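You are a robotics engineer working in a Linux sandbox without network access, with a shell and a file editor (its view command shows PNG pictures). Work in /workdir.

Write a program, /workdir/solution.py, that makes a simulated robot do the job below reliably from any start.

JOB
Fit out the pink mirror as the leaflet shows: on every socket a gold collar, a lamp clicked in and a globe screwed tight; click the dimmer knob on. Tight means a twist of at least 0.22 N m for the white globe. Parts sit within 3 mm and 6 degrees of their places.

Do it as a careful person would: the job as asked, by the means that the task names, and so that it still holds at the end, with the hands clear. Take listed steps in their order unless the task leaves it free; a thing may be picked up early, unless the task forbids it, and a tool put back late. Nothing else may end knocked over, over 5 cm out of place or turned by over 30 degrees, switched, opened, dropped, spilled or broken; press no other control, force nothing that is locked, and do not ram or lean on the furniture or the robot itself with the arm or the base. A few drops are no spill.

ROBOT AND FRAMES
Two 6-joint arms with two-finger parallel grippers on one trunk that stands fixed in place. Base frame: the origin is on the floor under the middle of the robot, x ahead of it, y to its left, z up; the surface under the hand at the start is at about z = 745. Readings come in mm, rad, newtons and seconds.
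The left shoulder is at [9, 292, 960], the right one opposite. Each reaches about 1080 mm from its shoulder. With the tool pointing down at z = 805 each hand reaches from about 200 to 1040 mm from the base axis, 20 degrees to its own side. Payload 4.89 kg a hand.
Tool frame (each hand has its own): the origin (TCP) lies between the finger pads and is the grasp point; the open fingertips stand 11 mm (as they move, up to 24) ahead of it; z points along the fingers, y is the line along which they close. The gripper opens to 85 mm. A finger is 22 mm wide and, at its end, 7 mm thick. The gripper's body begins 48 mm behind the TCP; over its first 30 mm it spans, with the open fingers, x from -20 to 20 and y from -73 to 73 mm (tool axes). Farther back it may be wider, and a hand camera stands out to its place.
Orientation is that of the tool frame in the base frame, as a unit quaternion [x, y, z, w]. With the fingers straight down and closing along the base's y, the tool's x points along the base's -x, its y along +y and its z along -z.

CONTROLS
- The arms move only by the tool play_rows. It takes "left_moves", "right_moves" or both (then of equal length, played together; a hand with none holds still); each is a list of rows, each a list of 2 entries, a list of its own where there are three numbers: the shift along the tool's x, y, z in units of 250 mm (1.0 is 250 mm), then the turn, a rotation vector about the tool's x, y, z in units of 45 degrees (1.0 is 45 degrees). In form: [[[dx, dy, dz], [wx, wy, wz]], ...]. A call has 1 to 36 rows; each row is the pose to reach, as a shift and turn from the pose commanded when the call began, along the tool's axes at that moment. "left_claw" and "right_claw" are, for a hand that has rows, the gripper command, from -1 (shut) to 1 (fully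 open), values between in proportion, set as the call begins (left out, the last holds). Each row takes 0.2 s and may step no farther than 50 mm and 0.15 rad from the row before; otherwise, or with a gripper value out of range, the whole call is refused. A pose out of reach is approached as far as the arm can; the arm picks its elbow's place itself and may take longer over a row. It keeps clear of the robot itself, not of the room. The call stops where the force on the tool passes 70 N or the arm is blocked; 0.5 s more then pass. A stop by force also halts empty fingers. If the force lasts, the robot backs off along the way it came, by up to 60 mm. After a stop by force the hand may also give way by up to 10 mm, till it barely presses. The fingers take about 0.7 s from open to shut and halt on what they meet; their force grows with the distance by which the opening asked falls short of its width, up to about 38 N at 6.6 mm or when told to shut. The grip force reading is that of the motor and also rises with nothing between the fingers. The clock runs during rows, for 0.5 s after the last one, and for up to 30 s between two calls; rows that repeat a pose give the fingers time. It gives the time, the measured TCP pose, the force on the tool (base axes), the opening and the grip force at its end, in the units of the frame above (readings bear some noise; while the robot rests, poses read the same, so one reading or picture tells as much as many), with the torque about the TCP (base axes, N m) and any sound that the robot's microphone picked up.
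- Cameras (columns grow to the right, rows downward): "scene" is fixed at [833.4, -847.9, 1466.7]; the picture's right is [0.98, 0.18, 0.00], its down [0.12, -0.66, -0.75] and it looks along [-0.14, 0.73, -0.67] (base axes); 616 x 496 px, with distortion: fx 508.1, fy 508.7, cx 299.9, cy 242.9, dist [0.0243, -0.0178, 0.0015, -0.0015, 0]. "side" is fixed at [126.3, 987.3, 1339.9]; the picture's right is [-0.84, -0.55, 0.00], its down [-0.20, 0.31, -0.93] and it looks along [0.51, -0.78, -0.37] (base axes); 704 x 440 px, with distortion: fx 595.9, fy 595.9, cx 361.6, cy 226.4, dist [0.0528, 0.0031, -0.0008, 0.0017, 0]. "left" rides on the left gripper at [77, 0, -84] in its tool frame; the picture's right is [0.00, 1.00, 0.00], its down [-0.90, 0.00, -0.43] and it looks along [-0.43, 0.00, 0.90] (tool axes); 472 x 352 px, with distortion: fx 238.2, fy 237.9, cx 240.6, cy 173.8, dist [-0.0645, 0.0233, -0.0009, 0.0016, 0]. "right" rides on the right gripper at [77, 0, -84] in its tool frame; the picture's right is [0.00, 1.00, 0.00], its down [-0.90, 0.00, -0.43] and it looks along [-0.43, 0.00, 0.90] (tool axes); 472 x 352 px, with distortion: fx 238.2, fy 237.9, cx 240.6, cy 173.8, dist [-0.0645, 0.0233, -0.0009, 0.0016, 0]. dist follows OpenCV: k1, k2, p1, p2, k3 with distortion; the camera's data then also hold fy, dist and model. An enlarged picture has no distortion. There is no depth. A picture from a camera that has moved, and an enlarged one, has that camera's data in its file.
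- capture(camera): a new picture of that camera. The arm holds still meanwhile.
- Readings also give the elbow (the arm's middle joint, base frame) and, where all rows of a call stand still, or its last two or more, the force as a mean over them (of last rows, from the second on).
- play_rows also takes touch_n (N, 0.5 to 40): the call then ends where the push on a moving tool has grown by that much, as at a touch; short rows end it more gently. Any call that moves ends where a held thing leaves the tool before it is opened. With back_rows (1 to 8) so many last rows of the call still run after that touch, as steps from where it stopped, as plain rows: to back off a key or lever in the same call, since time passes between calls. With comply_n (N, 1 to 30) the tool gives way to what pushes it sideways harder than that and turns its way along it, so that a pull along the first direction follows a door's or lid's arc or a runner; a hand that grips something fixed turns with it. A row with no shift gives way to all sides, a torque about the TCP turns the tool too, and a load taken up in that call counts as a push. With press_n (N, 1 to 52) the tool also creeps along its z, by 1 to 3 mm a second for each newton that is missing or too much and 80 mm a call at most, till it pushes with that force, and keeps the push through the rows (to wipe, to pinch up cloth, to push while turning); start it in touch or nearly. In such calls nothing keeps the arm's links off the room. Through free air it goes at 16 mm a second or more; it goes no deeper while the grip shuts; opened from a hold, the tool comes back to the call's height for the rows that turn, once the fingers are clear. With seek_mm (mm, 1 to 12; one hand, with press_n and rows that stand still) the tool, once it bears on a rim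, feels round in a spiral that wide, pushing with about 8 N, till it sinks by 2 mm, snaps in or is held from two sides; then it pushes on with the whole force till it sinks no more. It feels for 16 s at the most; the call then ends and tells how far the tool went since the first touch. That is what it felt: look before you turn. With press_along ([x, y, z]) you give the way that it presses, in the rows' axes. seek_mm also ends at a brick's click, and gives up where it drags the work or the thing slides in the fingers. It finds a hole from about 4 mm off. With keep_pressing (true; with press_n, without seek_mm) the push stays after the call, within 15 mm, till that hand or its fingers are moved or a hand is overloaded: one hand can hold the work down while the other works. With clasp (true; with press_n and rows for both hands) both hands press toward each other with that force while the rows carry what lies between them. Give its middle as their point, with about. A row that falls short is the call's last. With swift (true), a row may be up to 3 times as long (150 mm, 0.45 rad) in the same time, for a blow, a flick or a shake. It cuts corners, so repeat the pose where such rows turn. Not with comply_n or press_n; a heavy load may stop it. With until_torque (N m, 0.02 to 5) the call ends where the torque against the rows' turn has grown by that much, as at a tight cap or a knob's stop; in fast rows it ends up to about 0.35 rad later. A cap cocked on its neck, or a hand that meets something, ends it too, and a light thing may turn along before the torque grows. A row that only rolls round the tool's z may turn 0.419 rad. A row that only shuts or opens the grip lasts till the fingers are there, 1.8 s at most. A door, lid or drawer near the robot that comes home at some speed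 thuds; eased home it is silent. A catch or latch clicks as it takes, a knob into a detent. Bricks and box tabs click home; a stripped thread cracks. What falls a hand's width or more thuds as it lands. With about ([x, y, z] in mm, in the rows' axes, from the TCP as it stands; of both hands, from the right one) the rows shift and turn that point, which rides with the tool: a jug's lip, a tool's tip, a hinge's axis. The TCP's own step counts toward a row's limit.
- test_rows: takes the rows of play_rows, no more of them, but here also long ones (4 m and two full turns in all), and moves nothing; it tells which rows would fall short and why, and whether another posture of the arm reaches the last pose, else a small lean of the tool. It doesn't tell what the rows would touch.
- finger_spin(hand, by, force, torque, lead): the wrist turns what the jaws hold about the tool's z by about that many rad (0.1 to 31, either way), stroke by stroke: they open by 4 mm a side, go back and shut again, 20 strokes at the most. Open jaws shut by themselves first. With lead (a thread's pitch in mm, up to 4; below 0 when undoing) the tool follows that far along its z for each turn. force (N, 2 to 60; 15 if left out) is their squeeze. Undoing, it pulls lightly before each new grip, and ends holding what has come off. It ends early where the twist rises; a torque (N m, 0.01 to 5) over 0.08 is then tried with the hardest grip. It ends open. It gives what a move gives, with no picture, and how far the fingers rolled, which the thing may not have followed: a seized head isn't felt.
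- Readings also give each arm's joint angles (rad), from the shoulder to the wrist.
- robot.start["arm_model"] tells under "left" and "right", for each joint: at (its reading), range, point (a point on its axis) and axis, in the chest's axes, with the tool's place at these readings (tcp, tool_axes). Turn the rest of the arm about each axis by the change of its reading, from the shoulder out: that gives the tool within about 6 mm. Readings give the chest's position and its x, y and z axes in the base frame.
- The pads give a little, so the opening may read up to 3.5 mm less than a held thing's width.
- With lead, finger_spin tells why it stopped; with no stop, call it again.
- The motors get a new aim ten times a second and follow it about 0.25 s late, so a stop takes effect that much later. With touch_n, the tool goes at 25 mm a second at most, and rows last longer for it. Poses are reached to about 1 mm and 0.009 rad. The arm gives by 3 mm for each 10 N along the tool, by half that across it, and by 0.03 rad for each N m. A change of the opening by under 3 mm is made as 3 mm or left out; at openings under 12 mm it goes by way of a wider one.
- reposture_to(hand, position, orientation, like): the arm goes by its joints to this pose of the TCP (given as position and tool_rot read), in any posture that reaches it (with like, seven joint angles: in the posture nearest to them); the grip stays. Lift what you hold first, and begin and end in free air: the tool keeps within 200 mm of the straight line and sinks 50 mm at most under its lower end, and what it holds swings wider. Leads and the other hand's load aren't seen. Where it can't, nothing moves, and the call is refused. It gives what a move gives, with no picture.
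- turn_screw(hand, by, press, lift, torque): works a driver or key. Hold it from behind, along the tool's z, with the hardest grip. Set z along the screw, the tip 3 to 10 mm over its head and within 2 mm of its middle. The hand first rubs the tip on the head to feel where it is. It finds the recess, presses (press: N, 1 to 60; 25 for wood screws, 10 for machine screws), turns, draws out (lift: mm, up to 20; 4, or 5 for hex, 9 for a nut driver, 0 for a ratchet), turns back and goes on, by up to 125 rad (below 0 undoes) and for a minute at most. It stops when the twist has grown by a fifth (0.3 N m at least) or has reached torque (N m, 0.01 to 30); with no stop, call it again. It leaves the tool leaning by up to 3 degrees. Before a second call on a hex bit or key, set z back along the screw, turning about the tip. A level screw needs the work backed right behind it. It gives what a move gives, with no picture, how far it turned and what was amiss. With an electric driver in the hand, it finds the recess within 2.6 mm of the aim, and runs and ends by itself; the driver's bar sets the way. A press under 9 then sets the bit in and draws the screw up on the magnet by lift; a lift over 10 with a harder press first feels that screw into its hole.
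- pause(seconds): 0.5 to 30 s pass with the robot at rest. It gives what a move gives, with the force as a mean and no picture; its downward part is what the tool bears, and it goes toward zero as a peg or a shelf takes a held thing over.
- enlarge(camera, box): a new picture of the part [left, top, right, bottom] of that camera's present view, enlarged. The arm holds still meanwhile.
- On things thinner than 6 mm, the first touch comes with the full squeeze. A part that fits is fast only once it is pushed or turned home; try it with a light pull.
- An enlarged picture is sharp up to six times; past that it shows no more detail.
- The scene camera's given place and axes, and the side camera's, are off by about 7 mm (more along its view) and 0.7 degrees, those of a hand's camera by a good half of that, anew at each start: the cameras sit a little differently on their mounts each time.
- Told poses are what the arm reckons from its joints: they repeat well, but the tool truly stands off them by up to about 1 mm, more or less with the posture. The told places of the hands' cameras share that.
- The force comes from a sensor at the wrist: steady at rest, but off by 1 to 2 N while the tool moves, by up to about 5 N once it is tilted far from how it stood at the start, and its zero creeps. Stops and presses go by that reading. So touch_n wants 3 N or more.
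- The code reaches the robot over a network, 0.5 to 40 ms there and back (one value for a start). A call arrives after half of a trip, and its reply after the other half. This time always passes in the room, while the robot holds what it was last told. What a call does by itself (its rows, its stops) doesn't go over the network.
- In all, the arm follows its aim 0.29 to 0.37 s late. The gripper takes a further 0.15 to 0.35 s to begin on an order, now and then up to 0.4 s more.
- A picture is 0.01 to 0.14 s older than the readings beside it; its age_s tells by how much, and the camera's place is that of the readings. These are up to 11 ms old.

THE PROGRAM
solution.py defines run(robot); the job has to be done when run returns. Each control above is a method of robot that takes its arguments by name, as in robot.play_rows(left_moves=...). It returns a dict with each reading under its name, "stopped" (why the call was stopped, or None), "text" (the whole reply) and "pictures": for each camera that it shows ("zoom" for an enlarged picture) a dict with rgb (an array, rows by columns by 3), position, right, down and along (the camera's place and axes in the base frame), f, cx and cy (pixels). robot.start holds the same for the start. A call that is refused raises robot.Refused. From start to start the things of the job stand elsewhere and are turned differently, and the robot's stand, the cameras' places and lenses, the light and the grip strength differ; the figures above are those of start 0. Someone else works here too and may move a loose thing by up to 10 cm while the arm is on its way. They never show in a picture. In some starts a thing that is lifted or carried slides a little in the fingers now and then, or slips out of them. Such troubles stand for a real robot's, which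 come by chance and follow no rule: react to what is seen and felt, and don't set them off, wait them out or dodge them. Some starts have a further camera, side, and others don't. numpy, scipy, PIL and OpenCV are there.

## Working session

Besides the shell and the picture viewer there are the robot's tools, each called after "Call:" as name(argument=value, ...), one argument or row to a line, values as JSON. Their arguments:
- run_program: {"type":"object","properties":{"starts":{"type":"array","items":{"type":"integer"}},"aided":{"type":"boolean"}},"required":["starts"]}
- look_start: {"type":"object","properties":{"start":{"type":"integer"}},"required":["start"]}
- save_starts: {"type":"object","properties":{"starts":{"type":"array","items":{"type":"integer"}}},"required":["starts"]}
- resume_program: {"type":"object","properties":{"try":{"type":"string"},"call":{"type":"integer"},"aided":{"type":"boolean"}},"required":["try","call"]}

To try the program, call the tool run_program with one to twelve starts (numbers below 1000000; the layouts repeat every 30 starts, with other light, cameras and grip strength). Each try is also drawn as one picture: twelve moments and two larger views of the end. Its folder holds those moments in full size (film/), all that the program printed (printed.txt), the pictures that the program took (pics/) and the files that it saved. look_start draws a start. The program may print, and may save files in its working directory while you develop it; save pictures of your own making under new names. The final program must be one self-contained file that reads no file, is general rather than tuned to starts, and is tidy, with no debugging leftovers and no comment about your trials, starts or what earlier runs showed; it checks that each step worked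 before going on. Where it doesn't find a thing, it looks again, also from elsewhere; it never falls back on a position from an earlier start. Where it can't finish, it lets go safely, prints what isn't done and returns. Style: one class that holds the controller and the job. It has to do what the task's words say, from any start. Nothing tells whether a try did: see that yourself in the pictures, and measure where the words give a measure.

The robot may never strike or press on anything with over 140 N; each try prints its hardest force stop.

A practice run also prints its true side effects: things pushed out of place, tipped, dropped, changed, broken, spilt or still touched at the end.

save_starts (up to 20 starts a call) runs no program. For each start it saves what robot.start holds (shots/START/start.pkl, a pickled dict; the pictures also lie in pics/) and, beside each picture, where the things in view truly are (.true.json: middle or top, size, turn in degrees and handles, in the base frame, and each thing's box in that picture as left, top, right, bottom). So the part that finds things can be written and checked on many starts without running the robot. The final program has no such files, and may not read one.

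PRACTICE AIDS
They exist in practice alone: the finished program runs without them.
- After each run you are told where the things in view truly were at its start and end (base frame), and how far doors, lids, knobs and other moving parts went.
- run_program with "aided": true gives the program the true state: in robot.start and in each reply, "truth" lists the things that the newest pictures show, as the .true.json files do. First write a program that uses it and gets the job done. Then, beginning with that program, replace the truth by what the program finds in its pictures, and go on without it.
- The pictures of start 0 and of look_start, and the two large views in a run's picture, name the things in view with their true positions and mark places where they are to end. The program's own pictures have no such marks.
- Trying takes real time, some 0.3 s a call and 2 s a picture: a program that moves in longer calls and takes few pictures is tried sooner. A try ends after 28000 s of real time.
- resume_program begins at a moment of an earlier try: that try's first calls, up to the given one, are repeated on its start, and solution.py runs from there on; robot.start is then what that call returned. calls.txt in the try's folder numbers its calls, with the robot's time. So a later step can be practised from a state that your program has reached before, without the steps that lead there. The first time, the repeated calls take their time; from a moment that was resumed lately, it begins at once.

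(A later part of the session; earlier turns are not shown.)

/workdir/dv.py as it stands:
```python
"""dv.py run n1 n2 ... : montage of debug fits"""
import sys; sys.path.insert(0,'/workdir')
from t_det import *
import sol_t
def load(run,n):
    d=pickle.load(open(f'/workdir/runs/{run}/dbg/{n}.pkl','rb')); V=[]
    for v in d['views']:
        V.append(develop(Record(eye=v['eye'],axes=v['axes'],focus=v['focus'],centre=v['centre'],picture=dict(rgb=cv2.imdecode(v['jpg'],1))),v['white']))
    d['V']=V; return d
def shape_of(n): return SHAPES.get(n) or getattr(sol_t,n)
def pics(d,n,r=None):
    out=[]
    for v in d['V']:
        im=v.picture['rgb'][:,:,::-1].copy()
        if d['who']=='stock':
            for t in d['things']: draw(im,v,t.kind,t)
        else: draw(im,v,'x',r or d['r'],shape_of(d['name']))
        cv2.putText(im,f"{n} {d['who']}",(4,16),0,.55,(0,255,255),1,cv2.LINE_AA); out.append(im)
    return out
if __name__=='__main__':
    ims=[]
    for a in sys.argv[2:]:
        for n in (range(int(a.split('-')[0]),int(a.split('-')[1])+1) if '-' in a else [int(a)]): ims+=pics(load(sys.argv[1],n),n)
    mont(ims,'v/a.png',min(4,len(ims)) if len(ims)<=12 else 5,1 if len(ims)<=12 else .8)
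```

View /workdir/runs/013_start0/film.png

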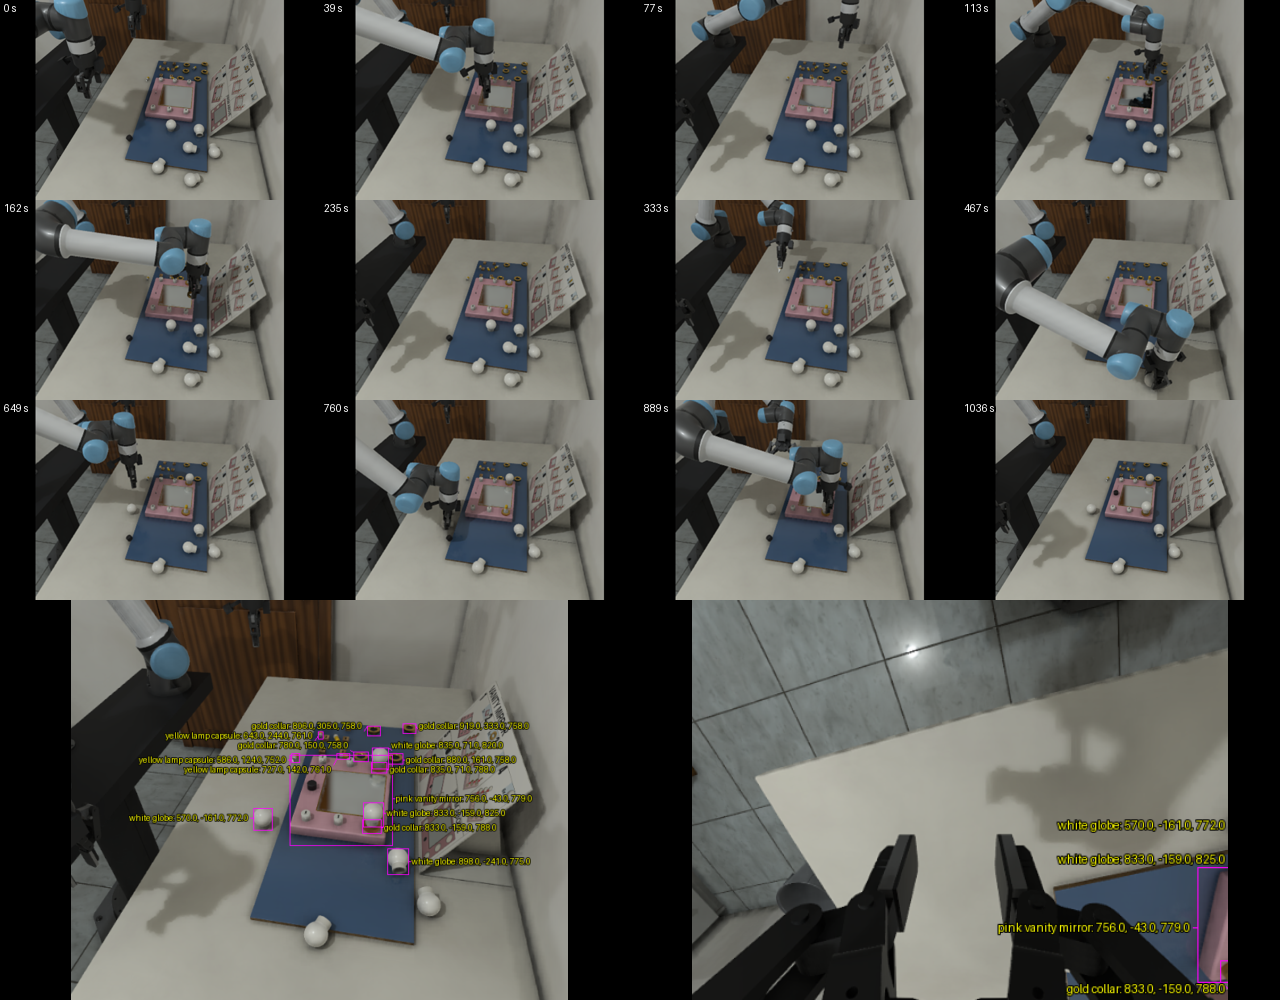

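```bash
cd /workdir; sed -n '46,77p;129,173p' runs/013_start0/log.txt | cut -c1-200
```

```text
@t85 r115 fit_one collar vacant [0, 1] known 6 ck 85.2
  #73 t89.9 r3.3 travel<look_down l n10 claw=1.0 p[821.2, 184.1, 914.5] F[0.0, 0.5, 0.2] T0.0 w85.1/0 q-0.11  
  #75 t91.3 r0.9 travel<look_down l n4 claw=1.0 p[842.8, 272.3, 914.9] F[0.1, -0.3, 0.4] T-0.01 w85.1/0 q-0.23  
  STOCK13 l[859 278 762] 90 q0.57; c[805 304 760] 0 q0.56; c[806 233 761] 0 q0.49
@t91 r123 pick collar [805.8 232.7 760.6] tilt 0 left fit cost -0.3 lean 0 open 54 place 0
  #77 t93.8 r2.0 travel<pick l n6 claw=0.27 p[806.1, 232.7, 826.7] F[-0.4, 0.4, 0.6] T-0.01 w54.0/0 q-0.18  
  FIT14 pick collar q0.62 d[-0.3 -0.1 -0. ] tilt0.2
  #79 t95.1 r1.0 settle<pick l n3  p[806.1, 232.8, 826.8] F[-0.4, 0.1, 0.5] T-0.01 w54.0/0 q-0.18  
  #80 t96.1 r1.0 settle<pick l n2  p[805.0, 232.9, 826.8] F[-0.1, 0.0, 0.1] T0.0 w54.0/0 q-0.19  
  #81 t97.1 r0.9 settle<pick l n2  p[805.9, 233.1, 825.9] F[0.3, 0.2, 0.2] T0.01 w54.0/0 q-0.19  
  #82 t99.7 r2.2 feel<pick l n10 touch_n=5 p[805.3, 232.7, 777.8] F[0.3, 0.2, 0.9] T0.0 w54.0/0 q-0.19  
  #83 t101.5 r3.8 set_grip<close_on l n1 claw=-1.0 p[805.4, 232.7, 778.1] F[0.2, 0.2, 1.1] T0.01 w39.5/38 q-0.19  
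  #84 t102.3 r1.7 pick<pick l n1  p[805.4, 233.0, 821.9] F[-0.7, 0.4, -0.2] T0.0 w39.5/37 q-0.19  
@t102 r136 held left [ 0.1  0.  23.5] axis [ -0.5  -0.2 -57.3] blade 165
@t102 r136 install left 0 ck 102.3
  #85 t104.5 r3.1 travel<hover l n8  p[851.0, 68.5, 909.0] F[-0.2, 0.4, 0.1] T0.01 w39.5/37 q-0.15  
  FIT15 sight SOCKET q0.72 d[ 1.1 -1.   0. ] tilt0.0
  FIT16 see_held collar q0.54 d[ 1.4 -1.2 -2.4] tilt1.4
  #88 t105.8 r1.5 line_up<line_up l n3  p[832.8, 76.2, 833.8] F[0.0, -0.2, 0.8] T0.0 w39.5/38 q-0.15  
  #89 t107.0 r1.6 settle<line_up l n3  p[832.8, 76.3, 833.6] F[0.0, 0.3, 0.3] T0.0 w39.5/38 q-0.15  
  #90 t108.0 r1.5 settle<line_up l n2  p[831.9, 76.3, 832.0] F[0.2, -0.3, 0.3] T0.0 w39.5/37 q-0.16  
  #91 t109.0 r1.1 settle<line_up l n2  p[831.9, 75.3, 834.0] F[-0.2, 0.1, -0.1] T0.0 w39.5/37 q-0.15  
@t109 r145 held left [-1.6 -0.5 25.8] axis [  0.9   0.3 -57.3] blade 165
@t109 r145 middle [832.9  74.9 803.4] off [ 1.1 -1.   0. ]
  short 24.8
  #92 t111.0 r3.8 feel<seat_collar l n6 touch_n=5 p[832.1, 75.2, 807.8] F[0.6, 0.4, 0.8] T0.0 w39.5/37 q-0.15 stopped in row 6 (left hand): the force on the tool changed by as much as was asked; the c
  short -1.4
  short -1.4
  #93 t112.2 r1.5 set_grip<let_go l n1 claw=0.24 p[832.1, 75.2, 807.7] F[0.4, 0.2, 0.4] T-0.01 w52.9/0 q-0.15  
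  #94 t113.2 r1.0 let_go<seat_collar l n2  p[832.4, 74.7, 852.9] F[0.2, 0.4, 0.5] T0.0 w52.9/0 q-0.15  
  FIT17 is_on collar q0.76 d[-0.6 -0.4 -0. ] tilt0.0
@t113 r152 DONE
@t170 r219 fit_one lamp vacant [0, 1] known 6 ck 169.6
  #136 t173.5 r2.8 park<travel r n14  p[381.8, -500.8, 960.1] F[0.6, 0.3, 0.6] T-0.02 w53.2/0 q-0.42  
  #137 t176.9 r3.4 travel<look_down l n14 claw=1.0 p[874.4, 229.9, 913.9] F[0.0, 0.2, 0.0] T0.0 w85.1/0 q-0.11  
  #139 t178.5 r1.3 travel<look_down l n4 claw=1.0 p[891.3, 318.7, 914.9] F[0.2, 0.4, 0.2] T0.0 w85.1/0 q-0.21  
  STOCK25 c[918 333 760] 0 q0.67; l[859 278 760] 92 q0.62
@t178 r228 pick lamp [859.2 278.3 760.4] tilt 92 left pass cost 0.1 lean 0 open 28 place 1
  #141 t182.1 r2.8 travel<pick l n13 claw=-0.34 p[849.8, 263.1, 826.4] F[0.0, -0.1, 0.8] T0.0 w28.3/0 q1.05  
  FIT26 pick lamp q0.68 d[0.2 0.1 0. ] tilt0.4
  #143 t183.3 r1.0 settle<pick l n3  p[849.8, 263.1, 826.5] F[0.0, 0.1, 0.6] T0.02 w28.3/0 q1.05  
  #144 t184.3 r1.2 settle<pick l n2  p[849.8, 263.2, 826.6] F[-0.3, 0.0, 0.7] T0.0 w28.3/0 q1.05  
  #145 t185.3 r0.9 settle<pick l n2  p[849.9, 262.0, 827.9] F[0.0, 0.5, 0.2] T0.0 w28.3/0 q1.05  
  #146 t187.9 r1.9 feel<pick l n10 touch_n=5 p[850.6, 262.3, 779.6] F[0.5, 0.3, 0.9] T0.01 w28.3/0 q1.06  
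  #147 t189.3 r1.7 set_grip<close_on l n1 claw=-1.0 p[850.6, 262.3, 779.5] F[0.5, 0.3, 0.9] T0.01 w14.8/38 q1.06  
  #148 t190.3 r1.4 pick<pick l n1  p[850.2, 262.4, 824.5] F[-0.1, -0.2, 0.6] T-0.01 w14.8/38 q1.06  
@t190 r240 held left [-0.4  0.  18.6] axis [-57.3  -0.4   1.5] blade -25
  #149 t195.3 r5.7 travel<hand_over l n22  p[579.0, 13.8, 899.9] F[0.3, 3.0, 2.7] T-0.04 w14.8/38 q-1.30  
  #150 t198.5 r5.1 hand_over r n13 claw=-0.29 p[579.2, -66.6, 952.3] F[2.1, 0.3, -0.5] T0.19 w30.0/0 q0.12  
  FIT27 see_held lamp q0.36 d[-0.5 -1.4  0.7] tilt2.4
  #153 t200.1 r2.2 settle<hand_over r n4  p[579.8, -27.9, 914.2] F[2.3, 0.3, -0.3] T0.23 w30.0/0 q0.20  
  #154 t201.1 r1.6 settle<hand_over r n2  p[579.9, -28.0, 914.2] F[2.2, 0.3, -0.3] T0.22 w30.0/0 q0.20  
  #155 t202.1 r1.5 settle<hand_over r n2  p[580.3, -27.0, 914.3] F[2.2, 0.0, -0.8] T0.21 w30.0/0 q0.22  
  #156 t203.2 r1.8 set_grip<close_on r n1 claw=-1.0 p[580.3, -26.8, 914.5] F[2.6, 0.6, 0.0] T0.23 w13.2/38 q0.22  
  #157 t204.4 r1.7 set_grip<hand_over l n1 claw=-0.18 p[579.4, 13.1, 899.3] F[0.5, 2.7, 2.8] T-0.06 w35.3/0 q-1.30  
  #158 t206.2 r2.3 hand_over l n3 claw=1.0 p[579.2, 35.1, 920.7] F[0.4, 2.3, 1.9] T-0.06 w84.8/0 q-1.35  
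  FIT28 see_held lamp q0.27 d[ 0.6 -1.3 -0.6] tilt2.9
  FIT29 gauge BLADED_LAMP q0.29 d[-0.1  0.   0. ] tilt0.1
@t206 r265 held right [ 0.1 -2.2 36.4] axis [  2.4   0.9 -57.2] blade -101
@t206 r265 install right 1 ck 206.2
  #161 t209.8 r4.5 park<travel l n14  p[378.3, 499.3, 958.6] F[0.1, 0.5, 0.2] T0.0 w84.8/0 q-0.42  
  #162 t212.2 r2.5 travel<hover r n9  p[853.4, -157.8, 908.8] F[-0.1, 0.6, 1.1] T0.0 w13.2/37 q0.33  
  FIT30 sight SOCKET q0.60 d[-0.1 -1.1  0. ] tilt0.0
  FIT31 see_held lamp q0.37 d[ 0.   0.9 -0.1] tilt0.4
  #165 t213.5 r1.3 line_up<line_up r n3  p[835.8, -155.3, 851.1] F[0.5, 0.4, 1.8] T0.04 w13.2/38 q0.34  
  #166 t214.7 r1.3 settle<line_up r n3  p[835.8, -155.3, 851.3] F[0.5, 0.3, 1.7] T0.04 w13.2/37 q0.34  
  #167 t215.7 r1.0 settle<line_up r n2  p[835.4, -155.3, 850.3] F[0.3, 0.8, 1.5] T0.02 w13.2/38 q0.34  
  #168 t216.7 r1.1 settle<line_up r n2  p[835.5, -155.6, 851.3] F[0.5, 0.6, 0.8] T0.01 w13.2/38 q0.35  
@t217 r277 held right [ 0.2 -1.3 36.4] axis [  2.5   1.3 -57.2] blade -101
@t217 r277 middle [ 833.7 -155.3  803.4] off [-0.1 -1.1  0. ]
  short 11.5
  #169 t218.1 r3.1 feel<click_in r n7 touch_n=5 p[835.7, -156.0, 847.9] F[0.8, 0.2, 1.7] T0.0 w13.2/38 q0.35 stopped in row 4 (right hand): the force on the tool changed by as much as was asked; the c
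  #170 t221.1 r6.8 press<click_in r n12 press_n=25 p[835.9, -156.1, 839.0] F[-4.9, -3.6, 22.0] T0.02 w13.2/38 q0.35  ['heard: snap']
  #171 t221.9 r1.6 press<click_in r n1  p[835.9, -156.1, 839.0] F[-2.4, -2.8, 10.7] T0.03 w13.2/38 q0.35  
  #172 t223.7 r2.7 set_grip<let_go r n1 claw=-0.25 p[835.8, -156.1, 839.0] F[0.4, 0.1, 1.3] T0.01 w31.9/0 q0.35  
  #173 t224.8 r0.8 let_go<click_in r n2  p[837.3, -156.6, 879.0] F[0.5, 0.4, 1.0] T0.0 w31.9/0 q0.34  
@t225 r292 DONE
```

```bash
cd /workdir; sed -n '208,219p;241,245p;326,332p;373,427p' runs/013_start0/log.txt | cut -c1-230
```

```text
@t278 r346 held right [-0.4  0.  19.9] axis [-56.4 -10.    0.4] blade -14
  #205 t281.6 r5.3 travel<hand_over r n14  p[579.5, -14.8, 901.4] F[2.0, 0.3, -0.1] T0.22 w14.8/38 q-1.49  
  #206 t284.8 r4.7 hand_over l n13 claw=-0.29 p[579.8, 64.7, 951.9] F[-0.4, 2.9, 3.4] T0.04 w28.8/0 q0.13  
  FIT36 see_held lamp q0.54 d[ 0.6 -2.   0. ] tilt10.4
  #209 t286.3 r2.2 settle<hand_over l n4  p[572.9, 23.3, 912.0] F[0.5, 2.9, 3.2] T-0.12 w28.8/0 q0.42  
  #210 t287.3 r1.5 settle<hand_over l n2  p[573.8, 25.8, 914.3] F[0.1, 1.9, 2.8] T-0.07 w28.8/0 q0.43  
  #211 t288.3 r1.2 settle<hand_over l n2  p[572.8, 24.6, 914.0] F[0.7, 2.7, 3.2] T-0.15 w28.8/0 q0.42  
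  #212 t289.5 r1.6 set_grip<close_on l n1 claw=-1.0 p[572.8, 24.5, 914.1] F[0.5, 2.8, 3.3] T-0.2 w13.2/38 q0.42  
  #213 t290.9 r2.0 set_grip<hand_over r n1 claw=-0.18 p[579.4, -14.5, 901.4] F[2.1, 0.8, -0.2] T0.2 w35.3/0 q-1.49  
  #214 t292.7 r2.1 hand_over r n3 claw=1.0 p[579.3, -36.0, 922.8] F[2.0, 0.6, -0.4] T0.18 w85.1/0 q-1.54  
  FIT37 see_held lamp q0.17 d[ 0.1 -0.6 -0.4] tilt2.2
@t293 r368 TROUBLE the lamp is not seen in the left hand
@t321 r402 held left [ 0.1 -0.1 37.5] axis [ -0.2   0.4 -57.3] blade 135
  #237 t323.7 r4.2 travel<show l n10  p[579.2, 26.5, 915.8] F[-0.7, 2.7, 2.7] T0.06 w13.7/38 q0.23  
  #238 t327.7 r5.9 show r n17 claw=1.0 p[580.1, -38.8, 925.9] F[1.8, 0.4, -0.7] T0.18 w85.1/0 q-1.37  
  FIT40 see_held lamp q0.22 d[ 0.2 -0.3 -1.4] tilt1.0
@t328 r413 TROUBLE the lamp is not seen in the left hand
@t429 r549 install right 1 ck 429.2
  #310 t434.4 r7.6 travel<hover r n23  p[812.7, -162.2, 908.8] F[0.3, -0.1, 1.5] T0.02 w42.8/37 q-3.06  
  #311 t435.2 r1.1 travel<hover r n3  p[812.4, -161.1, 908.7] F[-0.1, -0.2, 1.5] T0.01 w42.8/38 q-3.06  ['right hand out of reach, approached as far as the arm can: row 1 (row 1: joint 6 at its end (1 is at the shoulder); short by
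  FIT52 sight lamp q0.48 d[ 0.3 -1.  -0. ] tilt0.0
  FIT53 see_held globe q0.55 d[ 1.  -0.4 -0.2] tilt0.7
  #314 t436.1 r1.4 line_up<line_up r n3  p[813.0, -159.7, 907.4] F[0.0, 0.2, 1.4] T0.03 w42.8/37 q-3.06  ['right hand out of reach, approached as far as the arm can: row 1 (row 1: joint 6 at its end (1 is at the shoulder); short b
@t436 r560 TROUBLE the right hand fell short of its goal
@t498 r647 middle [832.9  74.7 803.4] off [ 1.1 -1.1  0. ]
  short 42.7
  #352 t501.0 r4.7 feel<screw_on l n9 touch_n=5 p[833.3, 75.9, 839.0] F[-0.2, 0.0, 1.8] T0.0 w42.3/38 q2.87 stopped in row 9 (left hand): the force on the tool changed by as much as was asked; the commanded pose now li 
  short 5.3
  short 5.3
  #353 t505.8 r14.9 roll<stroke l n21 until_torque=0.12 p[833.2, 74.2, 838.3] F[1.1, 3.1, 0.5] T0.0 w42.3/37 q-0.12  
  #354 t510.2 r13.6 roll<stroke l n19 until_torque=0.12 p[832.9, 75.7, 837.2] F[-0.4, 0.9, 0.9] T0.04 w42.3/38 q-2.91  
  #355 t511.4 r1.9 set_grip<regrip l n1 claw=0.29 p[832.9, 75.7, 837.3] F[-0.6, 0.6, 1.0] T0.01 w55.2/0 q-2.91  
  #356 t512.3 r0.9 regrip<screw_tight l n1  p[832.3, 74.1, 836.3] F[-0.4, -0.5, 0.3] T0.01 w55.2/0 q-2.88  
  #357 t514.3 r2.1 roll<regrip l n7  p[832.8, 74.3, 835.9] F[-0.2, -0.2, 0.5] T0.01 w55.2/0 q-0.18  
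  #358 t516.3 r2.1 roll<regrip l n7  p[832.9, 73.9, 837.0] F[-0.1, -0.7, 0.0] T-0.01 w55.2/0 q2.52  
  #359 t517.1 r0.8 roll<regrip l n1  p[832.9, 74.0, 836.7] F[-0.6, -0.8, -0.1] T0.01 w55.2/0 q2.91  
  #360 t518.4 r2.2 set_grip<regrip l n1 claw=-0.09 p[833.2, 75.0, 837.3] F[-1.1, 1.7, 3.1] T0.0 w44.0/22 q2.90  
  #361 t521.1 r6.1 roll<stroke l n10 until_torque=0.12 p[833.2, 74.7, 836.2] F[-0.1, 0.7, 2.5] T0.04 w43.7/22 q0.00  
  #362 t523.7 r5.7 roll<stroke l n10 until_torque=0.12 p[833.0, 75.0, 835.0] F[0.1, 0.2, 3.7] T0.05 w43.7/22 q-2.90  
  #363 t524.9 r1.9 set_grip<regrip l n1 claw=0.29 p[832.8, 74.7, 834.3] F[-0.2, 0.2, 0.4] T0.01 w55.2/0 q-2.90  
  #364 t525.7 r0.5 regrip<screw_tight l n1  p[832.8, 74.9, 835.5] F[-0.2, 0.1, 0.2] T0.01 w55.2/0 q-2.90  
  #365 t527.7 r1.5 roll<regrip l n7  p[832.8, 74.7, 835.4] F[-0.1, -0.4, 0.1] T0.01 w55.2/0 q-0.19  
  #366 t529.7 r1.3 roll<regrip l n7  p[832.7, 75.0, 835.0] F[0.0, -0.2, 0.2] T0.0 w55.2/0 q2.52  
  #367 t530.5 r0.5 roll<regrip l n1  p[832.7, 75.0, 835.1] F[0.3, -0.1, 0.3] T0.0 w55.2/0 q2.90  
  #368 t532.5 r2.7 set_grip<regrip l n1 claw=-0.09 p[832.8, 75.1, 835.3] F[-0.6, 2.7, 0.7] T-0.01 w44.5/23 q2.90  
  #369 t535.5 r6.1 roll<stroke l n10 until_torque=0.12 p[833.6, 74.5, 834.5] F[4.1, 0.5, 0.0] T0.05 w44.5/23 q0.01  
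  #370 t538.1 r7.6 roll<stroke l n10 until_torque=0.12 p[832.7, 75.0, 833.4] F[-0.2, 0.4, 0.3] T0.0 w44.5/22 q-2.90  
  #371 t539.5 r1.6 set_grip<regrip l n1 claw=0.29 p[832.7, 75.0, 833.4] F[-0.3, -0.2, 0.0] T0.01 w55.2/0 q-2.90  
  #372 t540.3 r0.7 regrip<screw_tight l n1  p[832.9, 73.9, 833.2] F[-0.1, -0.1, 0.3] T0.01 w55.2/0 q-2.90  
  #373 t542.3 r1.7 roll<regrip l n7  p[833.2, 74.1, 833.5] F[-0.3, -0.4, 0.4] T0.01 w55.2/0 q-0.19  
  #374 t544.3 r1.8 roll<regrip l n7  p[833.8, 74.4, 833.2] F[-0.7, -0.4, 0.2] T0.01 w55.2/0 q2.52  
  #375 t545.1 r0.8 roll<regrip l n1  p[833.5, 74.0, 833.3] F[-0.2, -0.5, 0.1] T0.0 w55.2/0 q2.91  
  #376 t547.1 r3.8 set_grip<regrip l n1 claw=-0.09 p[833.8, 74.7, 833.7] F[3.7, 0.5, -0.2] T0.04 w44.5/23 q2.90  
  #377 t549.0 r5.0 roll<stroke l n10 until_torque=0.12 p[832.9, 74.3, 833.0] F[-0.5, -0.5, 0.0] T-0.04 w44.5/22 q1.30 stopped in row 8 (left hand): the torque grew by the amount asked; the commanded pose is now the measured one 
  #378 t550.3 r3.2 roll<tighten l n3  p[832.9, 74.4, 833.0] F[-0.8, -0.7, 0.5] T0.08 w44.5/22 q1.25  
  #379 t551.5 r3.1 roll<tighten l n3  p[832.8, 74.4, 833.0] F[-0.2, -0.5, -0.2] T0.1 w44.5/22 q1.20  
  #380 t552.7 r3.1 roll<tighten l n3  p[832.8, 74.4, 833.0] F[-0.2, -0.4, 0.2] T0.12 w44.5/22 q1.16  
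  #381 t553.9 r2.7 roll<tighten l n3  p[832.8, 74.4, 832.9] F[-0.3, -0.7, 0.1] T0.18 w44.5/22 q1.10  
  #382 t555.1 r2.9 roll<tighten l n3  p[832.7, 74.4, 832.9] F[0.4, -0.4, -0.4] T0.14 w44.0/21 q1.05  
  #383 t556.3 r2.2 roll<tighten l n3  p[832.7, 74.4, 833.0] F[-0.1, -0.2, -0.7] T0.11 w43.7/19 q1.00  
  #384 t557.5 r2.1 roll<tighten l n3  p[832.6, 74.4, 833.0] F[-0.5, -0.3, 0.6] T0.06 w43.1/18 q0.95  
  #385 t558.7 r1.6 set_grip<regrip l n1 claw=0.29 p[832.6, 74.4, 833.0] F[-0.4, -0.3, 0.4] T0.0 w54.9/0 q0.95  
  #386 t559.5 r0.5 regrip<screw_tight l n1  p[833.4, 74.5, 833.0] F[-0.4, -0.2, 0.5] T-0.01 w54.9/0 q0.95  
  #387 t561.2 r1.1 roll<regrip l n5  p[833.3, 74.4, 832.8] F[-0.3, -0.1, -0.3] T0.02 w54.9/0 q2.90  
  #388 t563.0 r3.7 set_grip<regrip l n1 claw=-0.09 p[833.5, 74.6, 833.1] F[0.0, -0.2, -0.2] T0.01 w43.7/21 q2.90  
  #389 t563.9 r2.6 roll<stroke l n10 until_torque=0.12 p[833.4, 74.5, 833.1] F[0.6, -0.4, -0.1] T-0.25 w42.3/19 q2.75 stopped in row 2 (left hand): the torque grew by the amount asked; the commanded pose is now the measured one 
  #390 t565.1 r3.3 roll<tighten l n3  p[833.4, 74.5, 833.1] F[0.8, -0.5, 0.4] T0.31 w42.3/18 q2.73  
  #391 t566.3 r3.6 roll<tighten l n3  p[833.4, 74.5, 833.1] F[0.0, -1.0, 0.0] T0.39 w42.3/18 q2.69  
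  #392 t567.3 r2.5 tighten<screw_tight r n0 seconds=0.5 p[381.1, -500.7, 959.5] F[0.4, 0.6, 1.8] T0.0 w85.1/0 q-0.42  
  #393 t568.5 r3.3 roll<tighten l n3  p[833.4, 74.5, 833.0] F[-0.9, -0.5, 1.0] T0.38 w42.8/19 q2.67  
  #394 t569.5 r2.5 tighten<screw_tight r n0 seconds=0.5 p[381.1, -500.7, 959.5] F[0.1, 0.6, 1.6] T-0.01 w85.1/0 q-0.42  
  #395 t570.7 r3.0 roll<tighten l n3  p[833.4, 74.5, 833.0] F[-0.2, -0.6, 0.5] T0.45 w42.8/20 q2.64  
  #396 t571.7 r2.6 tighten<screw_tight r n0 seconds=0.5 p[381.1, -500.7, 959.5] F[0.3, 0.4, 1.4] T0.0 w85.1/0 q-0.42  
  #397 t572.9 r3.2 roll<tighten l n3  p[833.4, 74.5, 833.0] F[0.4, -0.8, 0.1] T0.53 w42.8/19 q2.61  
  #398 t574.0 r3.2 tighten<screw_tight r n0 seconds=0.5 p[381.1, -500.7, 959.5] F[-0.1, 0.6, 1.7] T0.0 w85.1/0 q-0.42  
  #399 t575.1 r2.1 set_grip<let_go l n1 claw=0.31 p[833.4, 74.5, 833.0] F[-0.4, 0.0, 0.3] T0.01 w55.7/0 q2.60  
  #400 t576.1 r1.1 let_go<screw_tight l n2  p[833.3, 74.3, 878.8] F[0.3, -0.2, 0.0] T0.01 w55.7/0 q2.60  
  FIT60 is_on globe q0.81 d[ 0.  -0.3  0. ] tilt0.0
@t576 r799 DONE
```

```bash
cd /workdir; sed -n '594,682p' runs/013_start0/log.txt | cut -c1-150 | grep -v "regrip\|settle"; sed -n '754,761p' runs/013_start0/log.txt | cut -c1-200; grep "^  FIT" runs/013_start0/log.txt | tail -32 | cut -c1-80| paste - - 
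```

```text
@t800 r1065 install right 1 ck 800.1
  #546 t803.6 r4.4 park<travel l n14  p[379.8, 499.0, 959.9] F[-0.4, -1.1, -0.5] T0.0 w85.1/0 q-0.42  
  #547 t808.9 r6.5 travel<hover r n23  p[813.7, -157.9, 909.4] F[-1.1, 0.6, 1.3] T0.02 w42.8/38 q3.05  
  FIT86 sight lamp q0.48 d[ 0.1 -1.2 -0. ] tilt0.0
  FIT87 see_held globe q0.54 d[ 1.4 -2.  -0.2] tilt1.0
  #550 t813.8 r7.6 travel<show r n21  p[579.3, -28.1, 915.5] F[1.8, 0.0, -0.2] T0.2 w42.8/37 q0.22  
  #551 t817.8 r4.3 show<line_up l n17 claw=1.0 p[580.1, 38.8, 927.1] F[0.2, 1.8, 3.0] T-0.02 w85.1/0 q-1.37  
  FIT88 see_held globe q0.35 d[ 1.1 -1.5 -1.3] tilt1.0
@t818 r1090 held right [-0.2 -1.4 39.8] axis [ -0.5   0.5 -57.3] blade -93
  #554 t821.3 r4.5 park<travel l n14  p[379.7, 499.6, 960.2] F[0.3, -0.7, -0.2] T0.03 w85.1/0 q-0.42  
  #555 t826.5 r6.1 travel<hover r n23  p[813.7, -157.5, 909.4] F[-0.6, 0.3, 1.5] T0.01 w42.8/37 q3.05  
  FIT89 sight lamp q0.51 d[ 0.1 -1.  -0. ] tilt0.0
  FIT90 see_held globe q0.49 d[ 1.6 -1.4 -0.2] tilt1.1
  #558 t831.4 r6.9 travel<show r n21  p[579.3, -27.7, 915.7] F[1.7, 0.5, -0.3] T0.17 w42.8/37 q0.22  
  #559 t835.4 r6.2 show<line_up l n17 claw=1.0 p[581.0, 38.3, 927.8] F[-0.6, 2.1, 2.6] T0.07 w85.1/0 q-1.37  
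  FIT91 see_held globe q0.37 d[ 1.1 -1.4 -1.1] tilt1.0
@t835 r1116 held right [-0.1 -1.4 39.7] axis [ -0.4   0.5 -57.3] blade -97
  #562 t838.9 r4.1 park<travel l n14  p[379.9, 499.8, 959.7] F[-0.1, -0.6, 0.0] T0.01 w85.1/0 q-0.42  
  #563 t844.1 r6.0 travel<hover r n23  p[814.2, -157.4, 909.3] F[-0.3, -0.3, 1.1] T0.01 w42.3/38 q3.05  
  FIT92 sight lamp q0.53 d[-0.  -1.4 -0. ] tilt0.0
  FIT93 see_held globe q0.54 d[ 1.5 -1.9 -0.2] tilt0.9
  #566 t849.0 r8.1 travel<show r n21  p[579.2, -28.0, 915.3] F[1.6, 0.2, 0.0] T0.18 w42.3/37 q0.23  
  #567 t853.0 r4.9 show<line_up l n17 claw=1.0 p[580.7, 38.5, 927.4] F[0.4, 2.0, 2.4] T-0.03 w85.1/0 q-1.37  
  FIT94 see_held globe q0.32 d[ 0.8 -1.5 -1.7] tilt1.1
@t853 r1141 held right [ 0.  -1.5 39.9] axis [ -0.5   0.5 -57.3] blade -97
  #570 t855.1 r3.4 line_up<line_up r n7  p[832.9, -153.0, 875.3] F[-0.8, 0.2, 1.1] T0.01 w42.3/37 q0.16  
@t858 r1149 held right [ 0.  -1.5 39.9] axis [ -0.5   0.5 -57.3] blade -97
@t858 r1149 middle [ 833.8 -155.5  803.4] off [-0.  -1.4 -0. ]
  short 42.5
  #574 t860.8 r4.2 feel<screw_on r n9 touch_n=5 p[833.1, -155.3, 839.1] F[-0.6, 0.2, 2.2] T0.01 w42.3/37 q0.16 stopped in row 9 (right hand): the forc
  short 6.5
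  short 6.5
  #575 t866.0 r13.6 roll<stroke r n21 until_torque=0.12 p[833.3, -155.1, 838.3] F[-3.7, 3.2, 2.2] T0.05 w42.3/38 q3.06  
  #576 t866.8 r2.0 roll<stroke r n1 until_torque=0.12 p[833.3, -155.2, 838.2] F[-3.2, 3.4, 1.9] T0.01 w42.3/37 q3.06  ['right hand out of reach, appro
  #581 t872.8 r1.8 roll<stroke r n10 until_torque=0.12 p[835.3, -155.0, 839.2] F[-1.3, 8.1, 2.6] T-0.04 w42.3/15 q3.06  ['right hand out of reach, app
  #582 t873.6 r2.2 roll<stroke r n10 until_torque=0.12 p[835.3, -155.1, 839.1] F[-1.6, 8.6, 2.7] T0.02 w42.3/15 q3.06  ['right hand out of reach, appr
  #587 t879.9 r1.9 roll<stroke r n10 until_torque=0.12 p[833.7, -157.0, 840.3] F[-2.3, 10.5, 4.5] T-0.01 w42.3/18 q3.06  ['right hand out of reach, ap
  #588 t880.8 r1.6 roll<stroke r n10 until_torque=0.12 p[833.6, -157.5, 840.3] F[-2.3, 11.5, 4.1] T-0.02 w42.3/18 q3.06  ['right hand out of reach, ap
  #593 t886.8 r2.5 roll<stroke r n10 until_torque=0.12 p[834.5, -158.0, 839.4] F[-2.2, 10.1, 3.4] T0.01 w42.3/18 q3.06  ['right hand out of reach, app
  #594 t887.6 r2.0 roll<stroke r n10 until_torque=0.12 p[834.5, -158.8, 839.2] F[-2.1, 10.2, 3.1] T0.01 w42.3/18 q3.06  ['right hand out of reach, app
  #599 t893.0 r2.3 roll<stroke r n10 until_torque=0.12 p[834.4, -158.9, 838.7] F[-1.1, 7.2, 3.4] T0.0 w42.3/15 q3.06  ['right hand out of reach, appro
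  #600 t893.8 r1.8 roll<stroke r n10 until_torque=0.12 p[834.4, -159.0, 838.7] F[-1.6, 5.5, 4.0] T-0.01 w42.3/14 q3.06  ['right hand out of reach, app
  #605 t899.2 r1.8 roll<stroke r n10 until_torque=0.12 p[834.2, -159.1, 838.3] F[-0.4, 4.2, 2.3] T-0.01 w42.3/18 q3.06  ['right hand out of reach, app
  #606 t900.0 r2.1 roll<stroke r n10 until_torque=0.12 p[834.2, -159.1, 838.3] F[-0.6, 4.7, 1.9] T0.0 w42.3/18 q3.06  ['right hand out of reach, appro
  #611 t905.3 r2.2 roll<stroke r n10 until_torque=0.12 p[835.1, -158.8, 838.5] F[-0.9, 2.4, 1.9] T0.01 w42.3/14 q3.06  ['right hand out of reach, appr
  #612 t906.1 r1.7 roll<stroke r n10 until_torque=0.12 p[835.1, -158.8, 838.5] F[-1.0, 2.5, 1.8] T0.01 w42.3/14 q3.06  ['right hand out of reach, appr
  #617 t911.8 r2.1 roll<stroke r n10 until_torque=0.12 p[834.3, -158.7, 839.2] F[-0.2, -4.6, 3.1] T0.03 w42.3/18 q3.06  ['right hand out of reach, app
  #618 t912.6 r2.1 roll<stroke r n10 until_torque=0.12 p[834.3, -158.7, 839.2] F[-0.2, -4.6, 3.4] T0.02 w42.3/18 q3.06  ['right hand out of reach, app
  #623 t918.5 r2.0 roll<stroke r n10 until_torque=0.12 p[834.7, -158.4, 839.5] F[1.9, -6.2, 4.7] T0.04 w42.3/18 q3.06  ['right hand out of reach, appr
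  #624 t919.3 r2.2 roll<stroke r n10 until_torque=0.12 p[834.7, -158.4, 839.5] F[1.9, -4.3, 4.7] T0.04 w42.3/18 q3.06  ['right hand out of reach, appr
  #625 t921.0 r2.2 set_grip<let_go r n1 claw=0.3 p[834.7, -158.5, 839.5] F[-0.7, -0.1, 1.3] T0.02 w55.7/0 q3.06  
  #626 t922.0 r0.6 let_go<screw_tight r n2  p[833.4, -157.0, 883.0] F[-0.5, 0.2, 1.0] T0.03 w55.7/0 q3.06  
  FIT95 is_on globe q0.42 d[-1.6 -3.8  0. ] tilt0.0
@t922 r1264 TROUBLE the globe is not tight
@t1025 r1382 middle [670.9 -42.5 795.4] off [ 1.1 -1.9  0. ]
  short 15.0
  #693 t1026.3 r3.2 feel<click_in r n9 touch_n=5 p[668.7, -42.8, 823.0] F[0.3, -0.3, 1.9] T0.02 w24.9/37 q-0.19 stopped in row 6 (right hand): the force on the tool changed by as much as was asked; th
  #694 t1029.3 r9.4 press<click_in r n12 press_n=25 p[669.8, -42.3, 808.0] F[0.9, 1.3, 21.7] T0.01 w24.9/38 q-0.19  ['heard: snap']
  #695 t1030.1 r2.7 press<click_in r n1  p[669.8, -42.3, 808.1] F[3.4, 2.7, 12.8] T0.03 w24.9/38 q-0.19  
  #696 t1031.7 r3.7 set_grip<let_go r n1 claw=-0.11 p[669.8, -42.3, 808.0] F[-0.1, 0.1, 1.8] T0.01 w38.1/0 q-0.19  
  #697 t1032.7 r1.0 let_go<click_in r n2  p[668.0, -43.0, 848.6] F[-0.5, 0.2, 1.3] T0.02 w38.1/0 q-0.19  
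@t1033 r1402 DONE
  FIT59 see_held globe q0.69 d[ 0.7  0.3 -0. ] tilt0.4	  FIT60 is_on globe q0.81 d[ 0.  -0.3  0. ] tilt0.0
  FIT62 pick globe q0.77 d[0.1 0.4 0. ] tilt0.1	  FIT63 sight lamp q0.52 d[ 0.1 -1.2 -0. ] tilt0.0
  FIT64 see_held globe q0.52 d[ 1.8 -0.4 -0.2] tilt0.6	  FIT66 pick globe q0.84 d[-0.1  0.   0. ] tilt0.2
  FIT67 sight lamp q0.52 d[ 0.2 -1.2 -0. ] tilt0.0	  FIT68 see_held globe q0.56 d[ 1.1 -0.3 -0.2] tilt0.5
  FIT70 pick globe q0.82 d[0.1 0.1 0. ] tilt0.1	  FIT71 sight lamp q0.53 d[-0.2 -1.3 -0. ] tilt0.0
  FIT72 see_held globe q0.62 d[ 1.  -0.5 -0.2] tilt0.6	  FIT74 pick globe q0.72 d[-0.1  0.4  0. ] tilt0.1
  FIT75 sight lamp q0.52 d[ 0.  -1.3 -0. ] tilt0.0	  FIT76 see_held globe q0.65 d[ 1.1 -0.1 -0.1] tilt0.5
  FIT78 pick globe q0.22 d[-2. -1. -0.] tilt0.7	  FIT81 pick globe q0.67 d[-0.3  0.2 -0. ] tilt0.1
  FIT83 pick globe q0.46 d[ 0.5 -0.  -0. ] tilt0.7	  FIT84 see_held globe q0.38 d[-0.2 -0.1 -1. ] tilt1.9
  FIT85 see_held globe q0.32 d[ 0.1 -0.2 -0.6] tilt0.3	  FIT86 sight lamp q0.48 d[ 0.1 -1.2 -0. ] tilt0.0
  FIT87 see_held globe q0.54 d[ 1.4 -2.  -0.2] tilt1.0	  FIT88 see_held globe q0.35 d[ 1.1 -1.5 -1.3] tilt1.0
  FIT89 sight lamp q0.51 d[ 0.1 -1.  -0. ] tilt0.0	  FIT90 see_held globe q0.49 d[ 1.6 -1.4 -0.2] tilt1.1
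  FIT91 see_held globe q0.37 d[ 1.1 -1.4 -1.1] tilt1.0	  FIT92 sight lamp q0.53 d[-0.  -1.4 -0. ] tilt0.0
  FIT93 see_held globe q0.54 d[ 1.5 -1.9 -0.2] tilt0.9	  FIT94 see_held globe q0.32 d[ 0.8 -1.5 -1.7] tilt1.1
  FIT95 is_on globe q0.42 d[-1.6 -3.8  0. ] tilt0.0	  FIT111 pick knob q0.35 d[ 1.7 -1.1 -0. ] tilt0.1
  FIT112 sight SHAFT q0.61 d[ 1.1 -1.9  0. ] tilt0.0	  FIT113 see_held knob q0.47 d[ 3.   1.3 -0. ] tilt0.5
```

```bash
cd /workdir; python3 dv.py 013_start0 16 27 28 31 36 37 40
```

```text
(no output)
```

View /workdir/v/a.png

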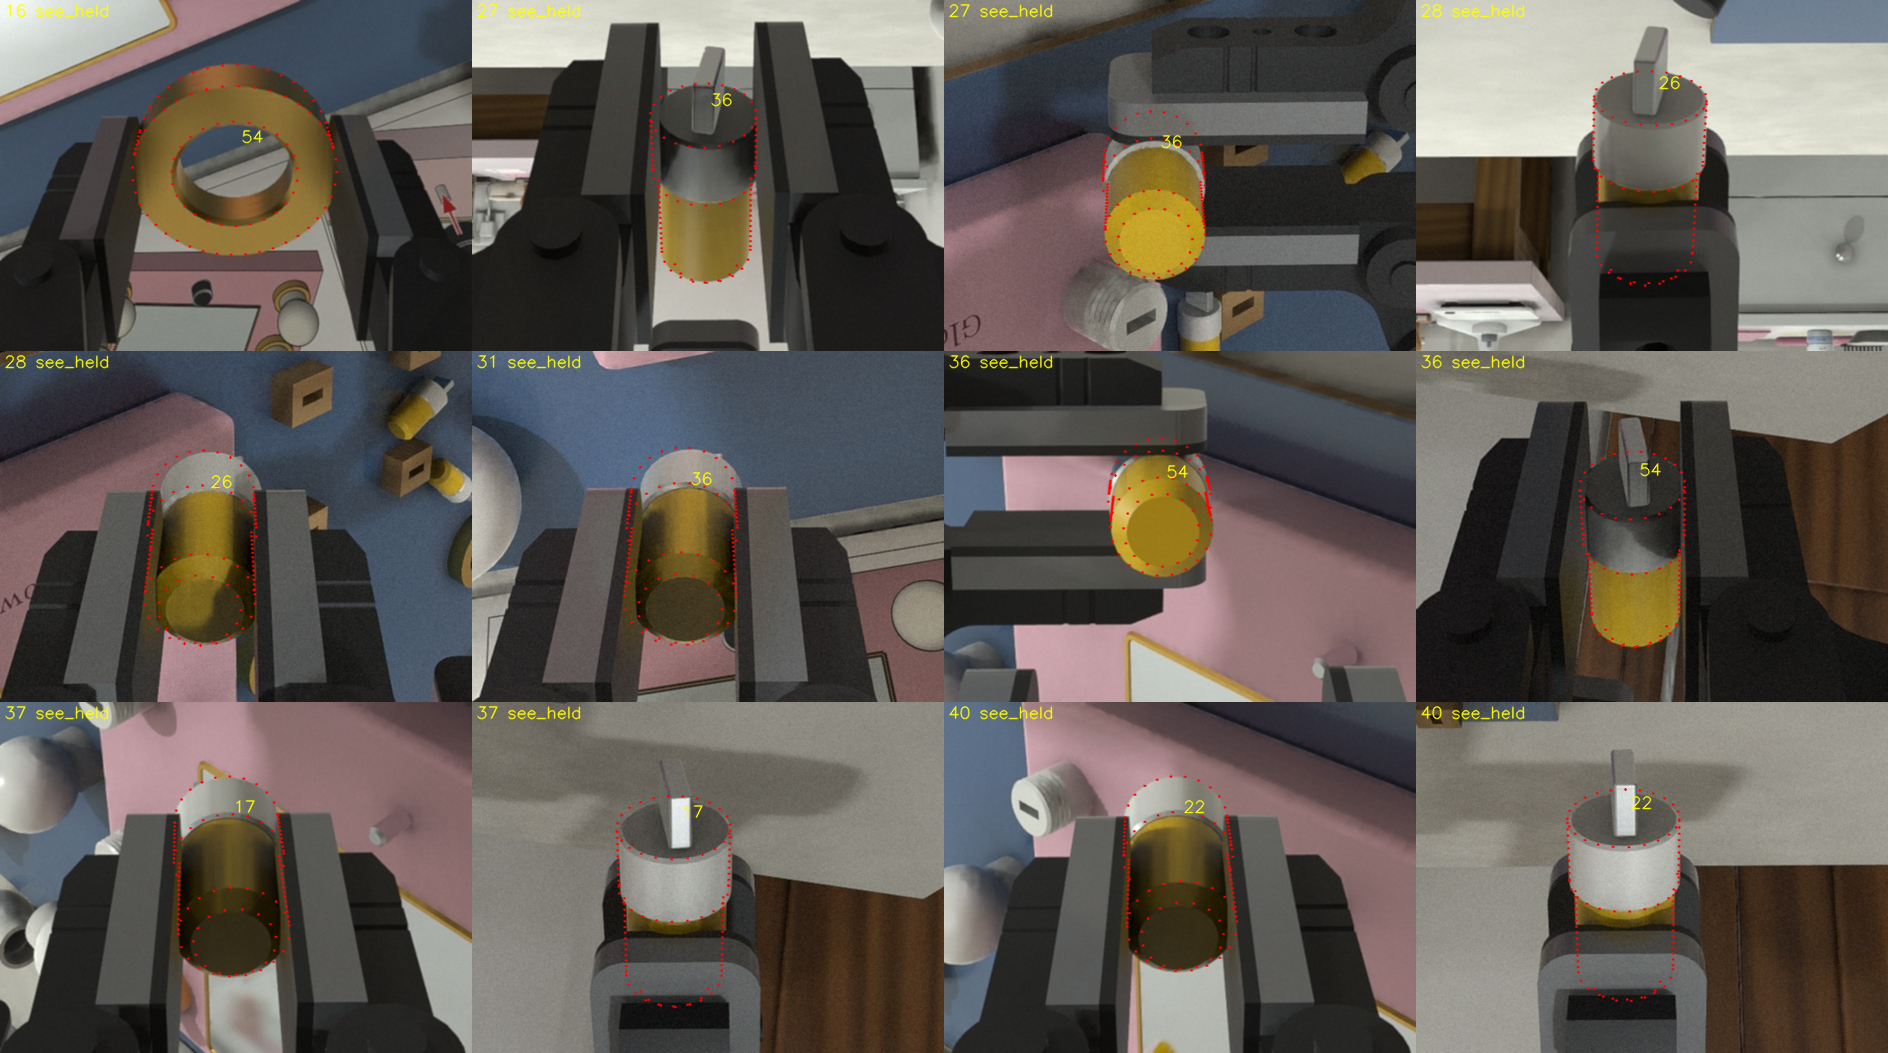

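```bash
cd /workdir; grep STOCK runs/013_start0/log.txt | cut -c1-260 | head -12; python3 dv.py 013_start0 1-12
```

```text
  STOCK1 k[ 609 -324  752] 31 q0.59; g[577 -19 764] 112 q0.45
  STOCK2 g[ 776 -240  786] 0 q0.93; g[ 859 -338  776] 82 q0.86; g[ 896 -236  778] 77 q0.85
  STOCK3 g[ 860 -338  777] 79 q0.94; g[ 898 -237  778] 78 q0.94; g[ 964 -338  764] 114 q0.48; g[1104 -293  764] 87 q0.47
  STOCK4 g[ 858 -341  777] 79 q0.97; g[ 876 -469  768] 80 q0.92; g[ 961 -338  765] 85 q0.76; k[1124 -361  754] 108 q0.48
  STOCK5 g[ 857 -340  777] 81 q0.91; g[ 752 -442  771] 98 q0.89; g[ 873 -468  771] 0 q0.87; g[ 796 -454  770] 102 q0.48
  STOCK6 k[ 606 -319  752] 31 q0.61; g[ 660 -453  770] 101 q0.47
  STOCK7 l[699 231 759] 126 q0.71; l[643 254 760] 123 q0.67; h[663 161 763] 0 q0.66; l[587 132 751] 95 q0.64; h[724 233 763] 0 q0.60; l[740 143 759] 125 q0.60; h[724 162 763] 0 q0.56; h[662 233 763] 0 q0.54; k[674 115 765] 95 q0.53
  STOCK8 l[859 280 761] 116 q0.73; h[663 160 763] 0 q0.73; h[724 305 763] 0 q0.72; c[918 241 759] 0 q0.69; c[879 161 761] 0 q0.69; c[805 233 760] 0 q0.67; h[724 233 763] 0 q0.66; l[741 262 760] 97 q0.66; l[697 224 783] 0 q0.66; c[780 150 761] 14 q0.64; h[725 1
  STOCK9 c[918 240 761] 0 q0.69; c[880 161 761] 10 q0.68; l[859 278 762] 90 q0.65; g[1017  192  762] 90 q0.52; g[1096  192  762] 90 q0.49; g[839  31 809] 101 q0.45; g[957 192 763] 89 q0.41
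  STOCK10 l[860 278 761] 92 q0.74; c[918 333 761] 21 q0.72; k[1100  269  757] 92 q0.43; g[1068  628  763] 88 q0.37
  STOCK11 h[664 305 763] 0 q0.75; l[861 277 758] 129 q0.73; l[742 260 760] 124 q0.72; c[806 234 761] 0 q0.67; c[806 305 760] 0 q0.64; h[725 305 763] 0 q0.61; g[868 375 768] 104 q0.44
  STOCK12 l[698 231 763] 112 q0.63; h[663 306 763] 0 q0.62; l[644 253 761] 82 q0.61; h[663 234 763] 0 q0.54
```

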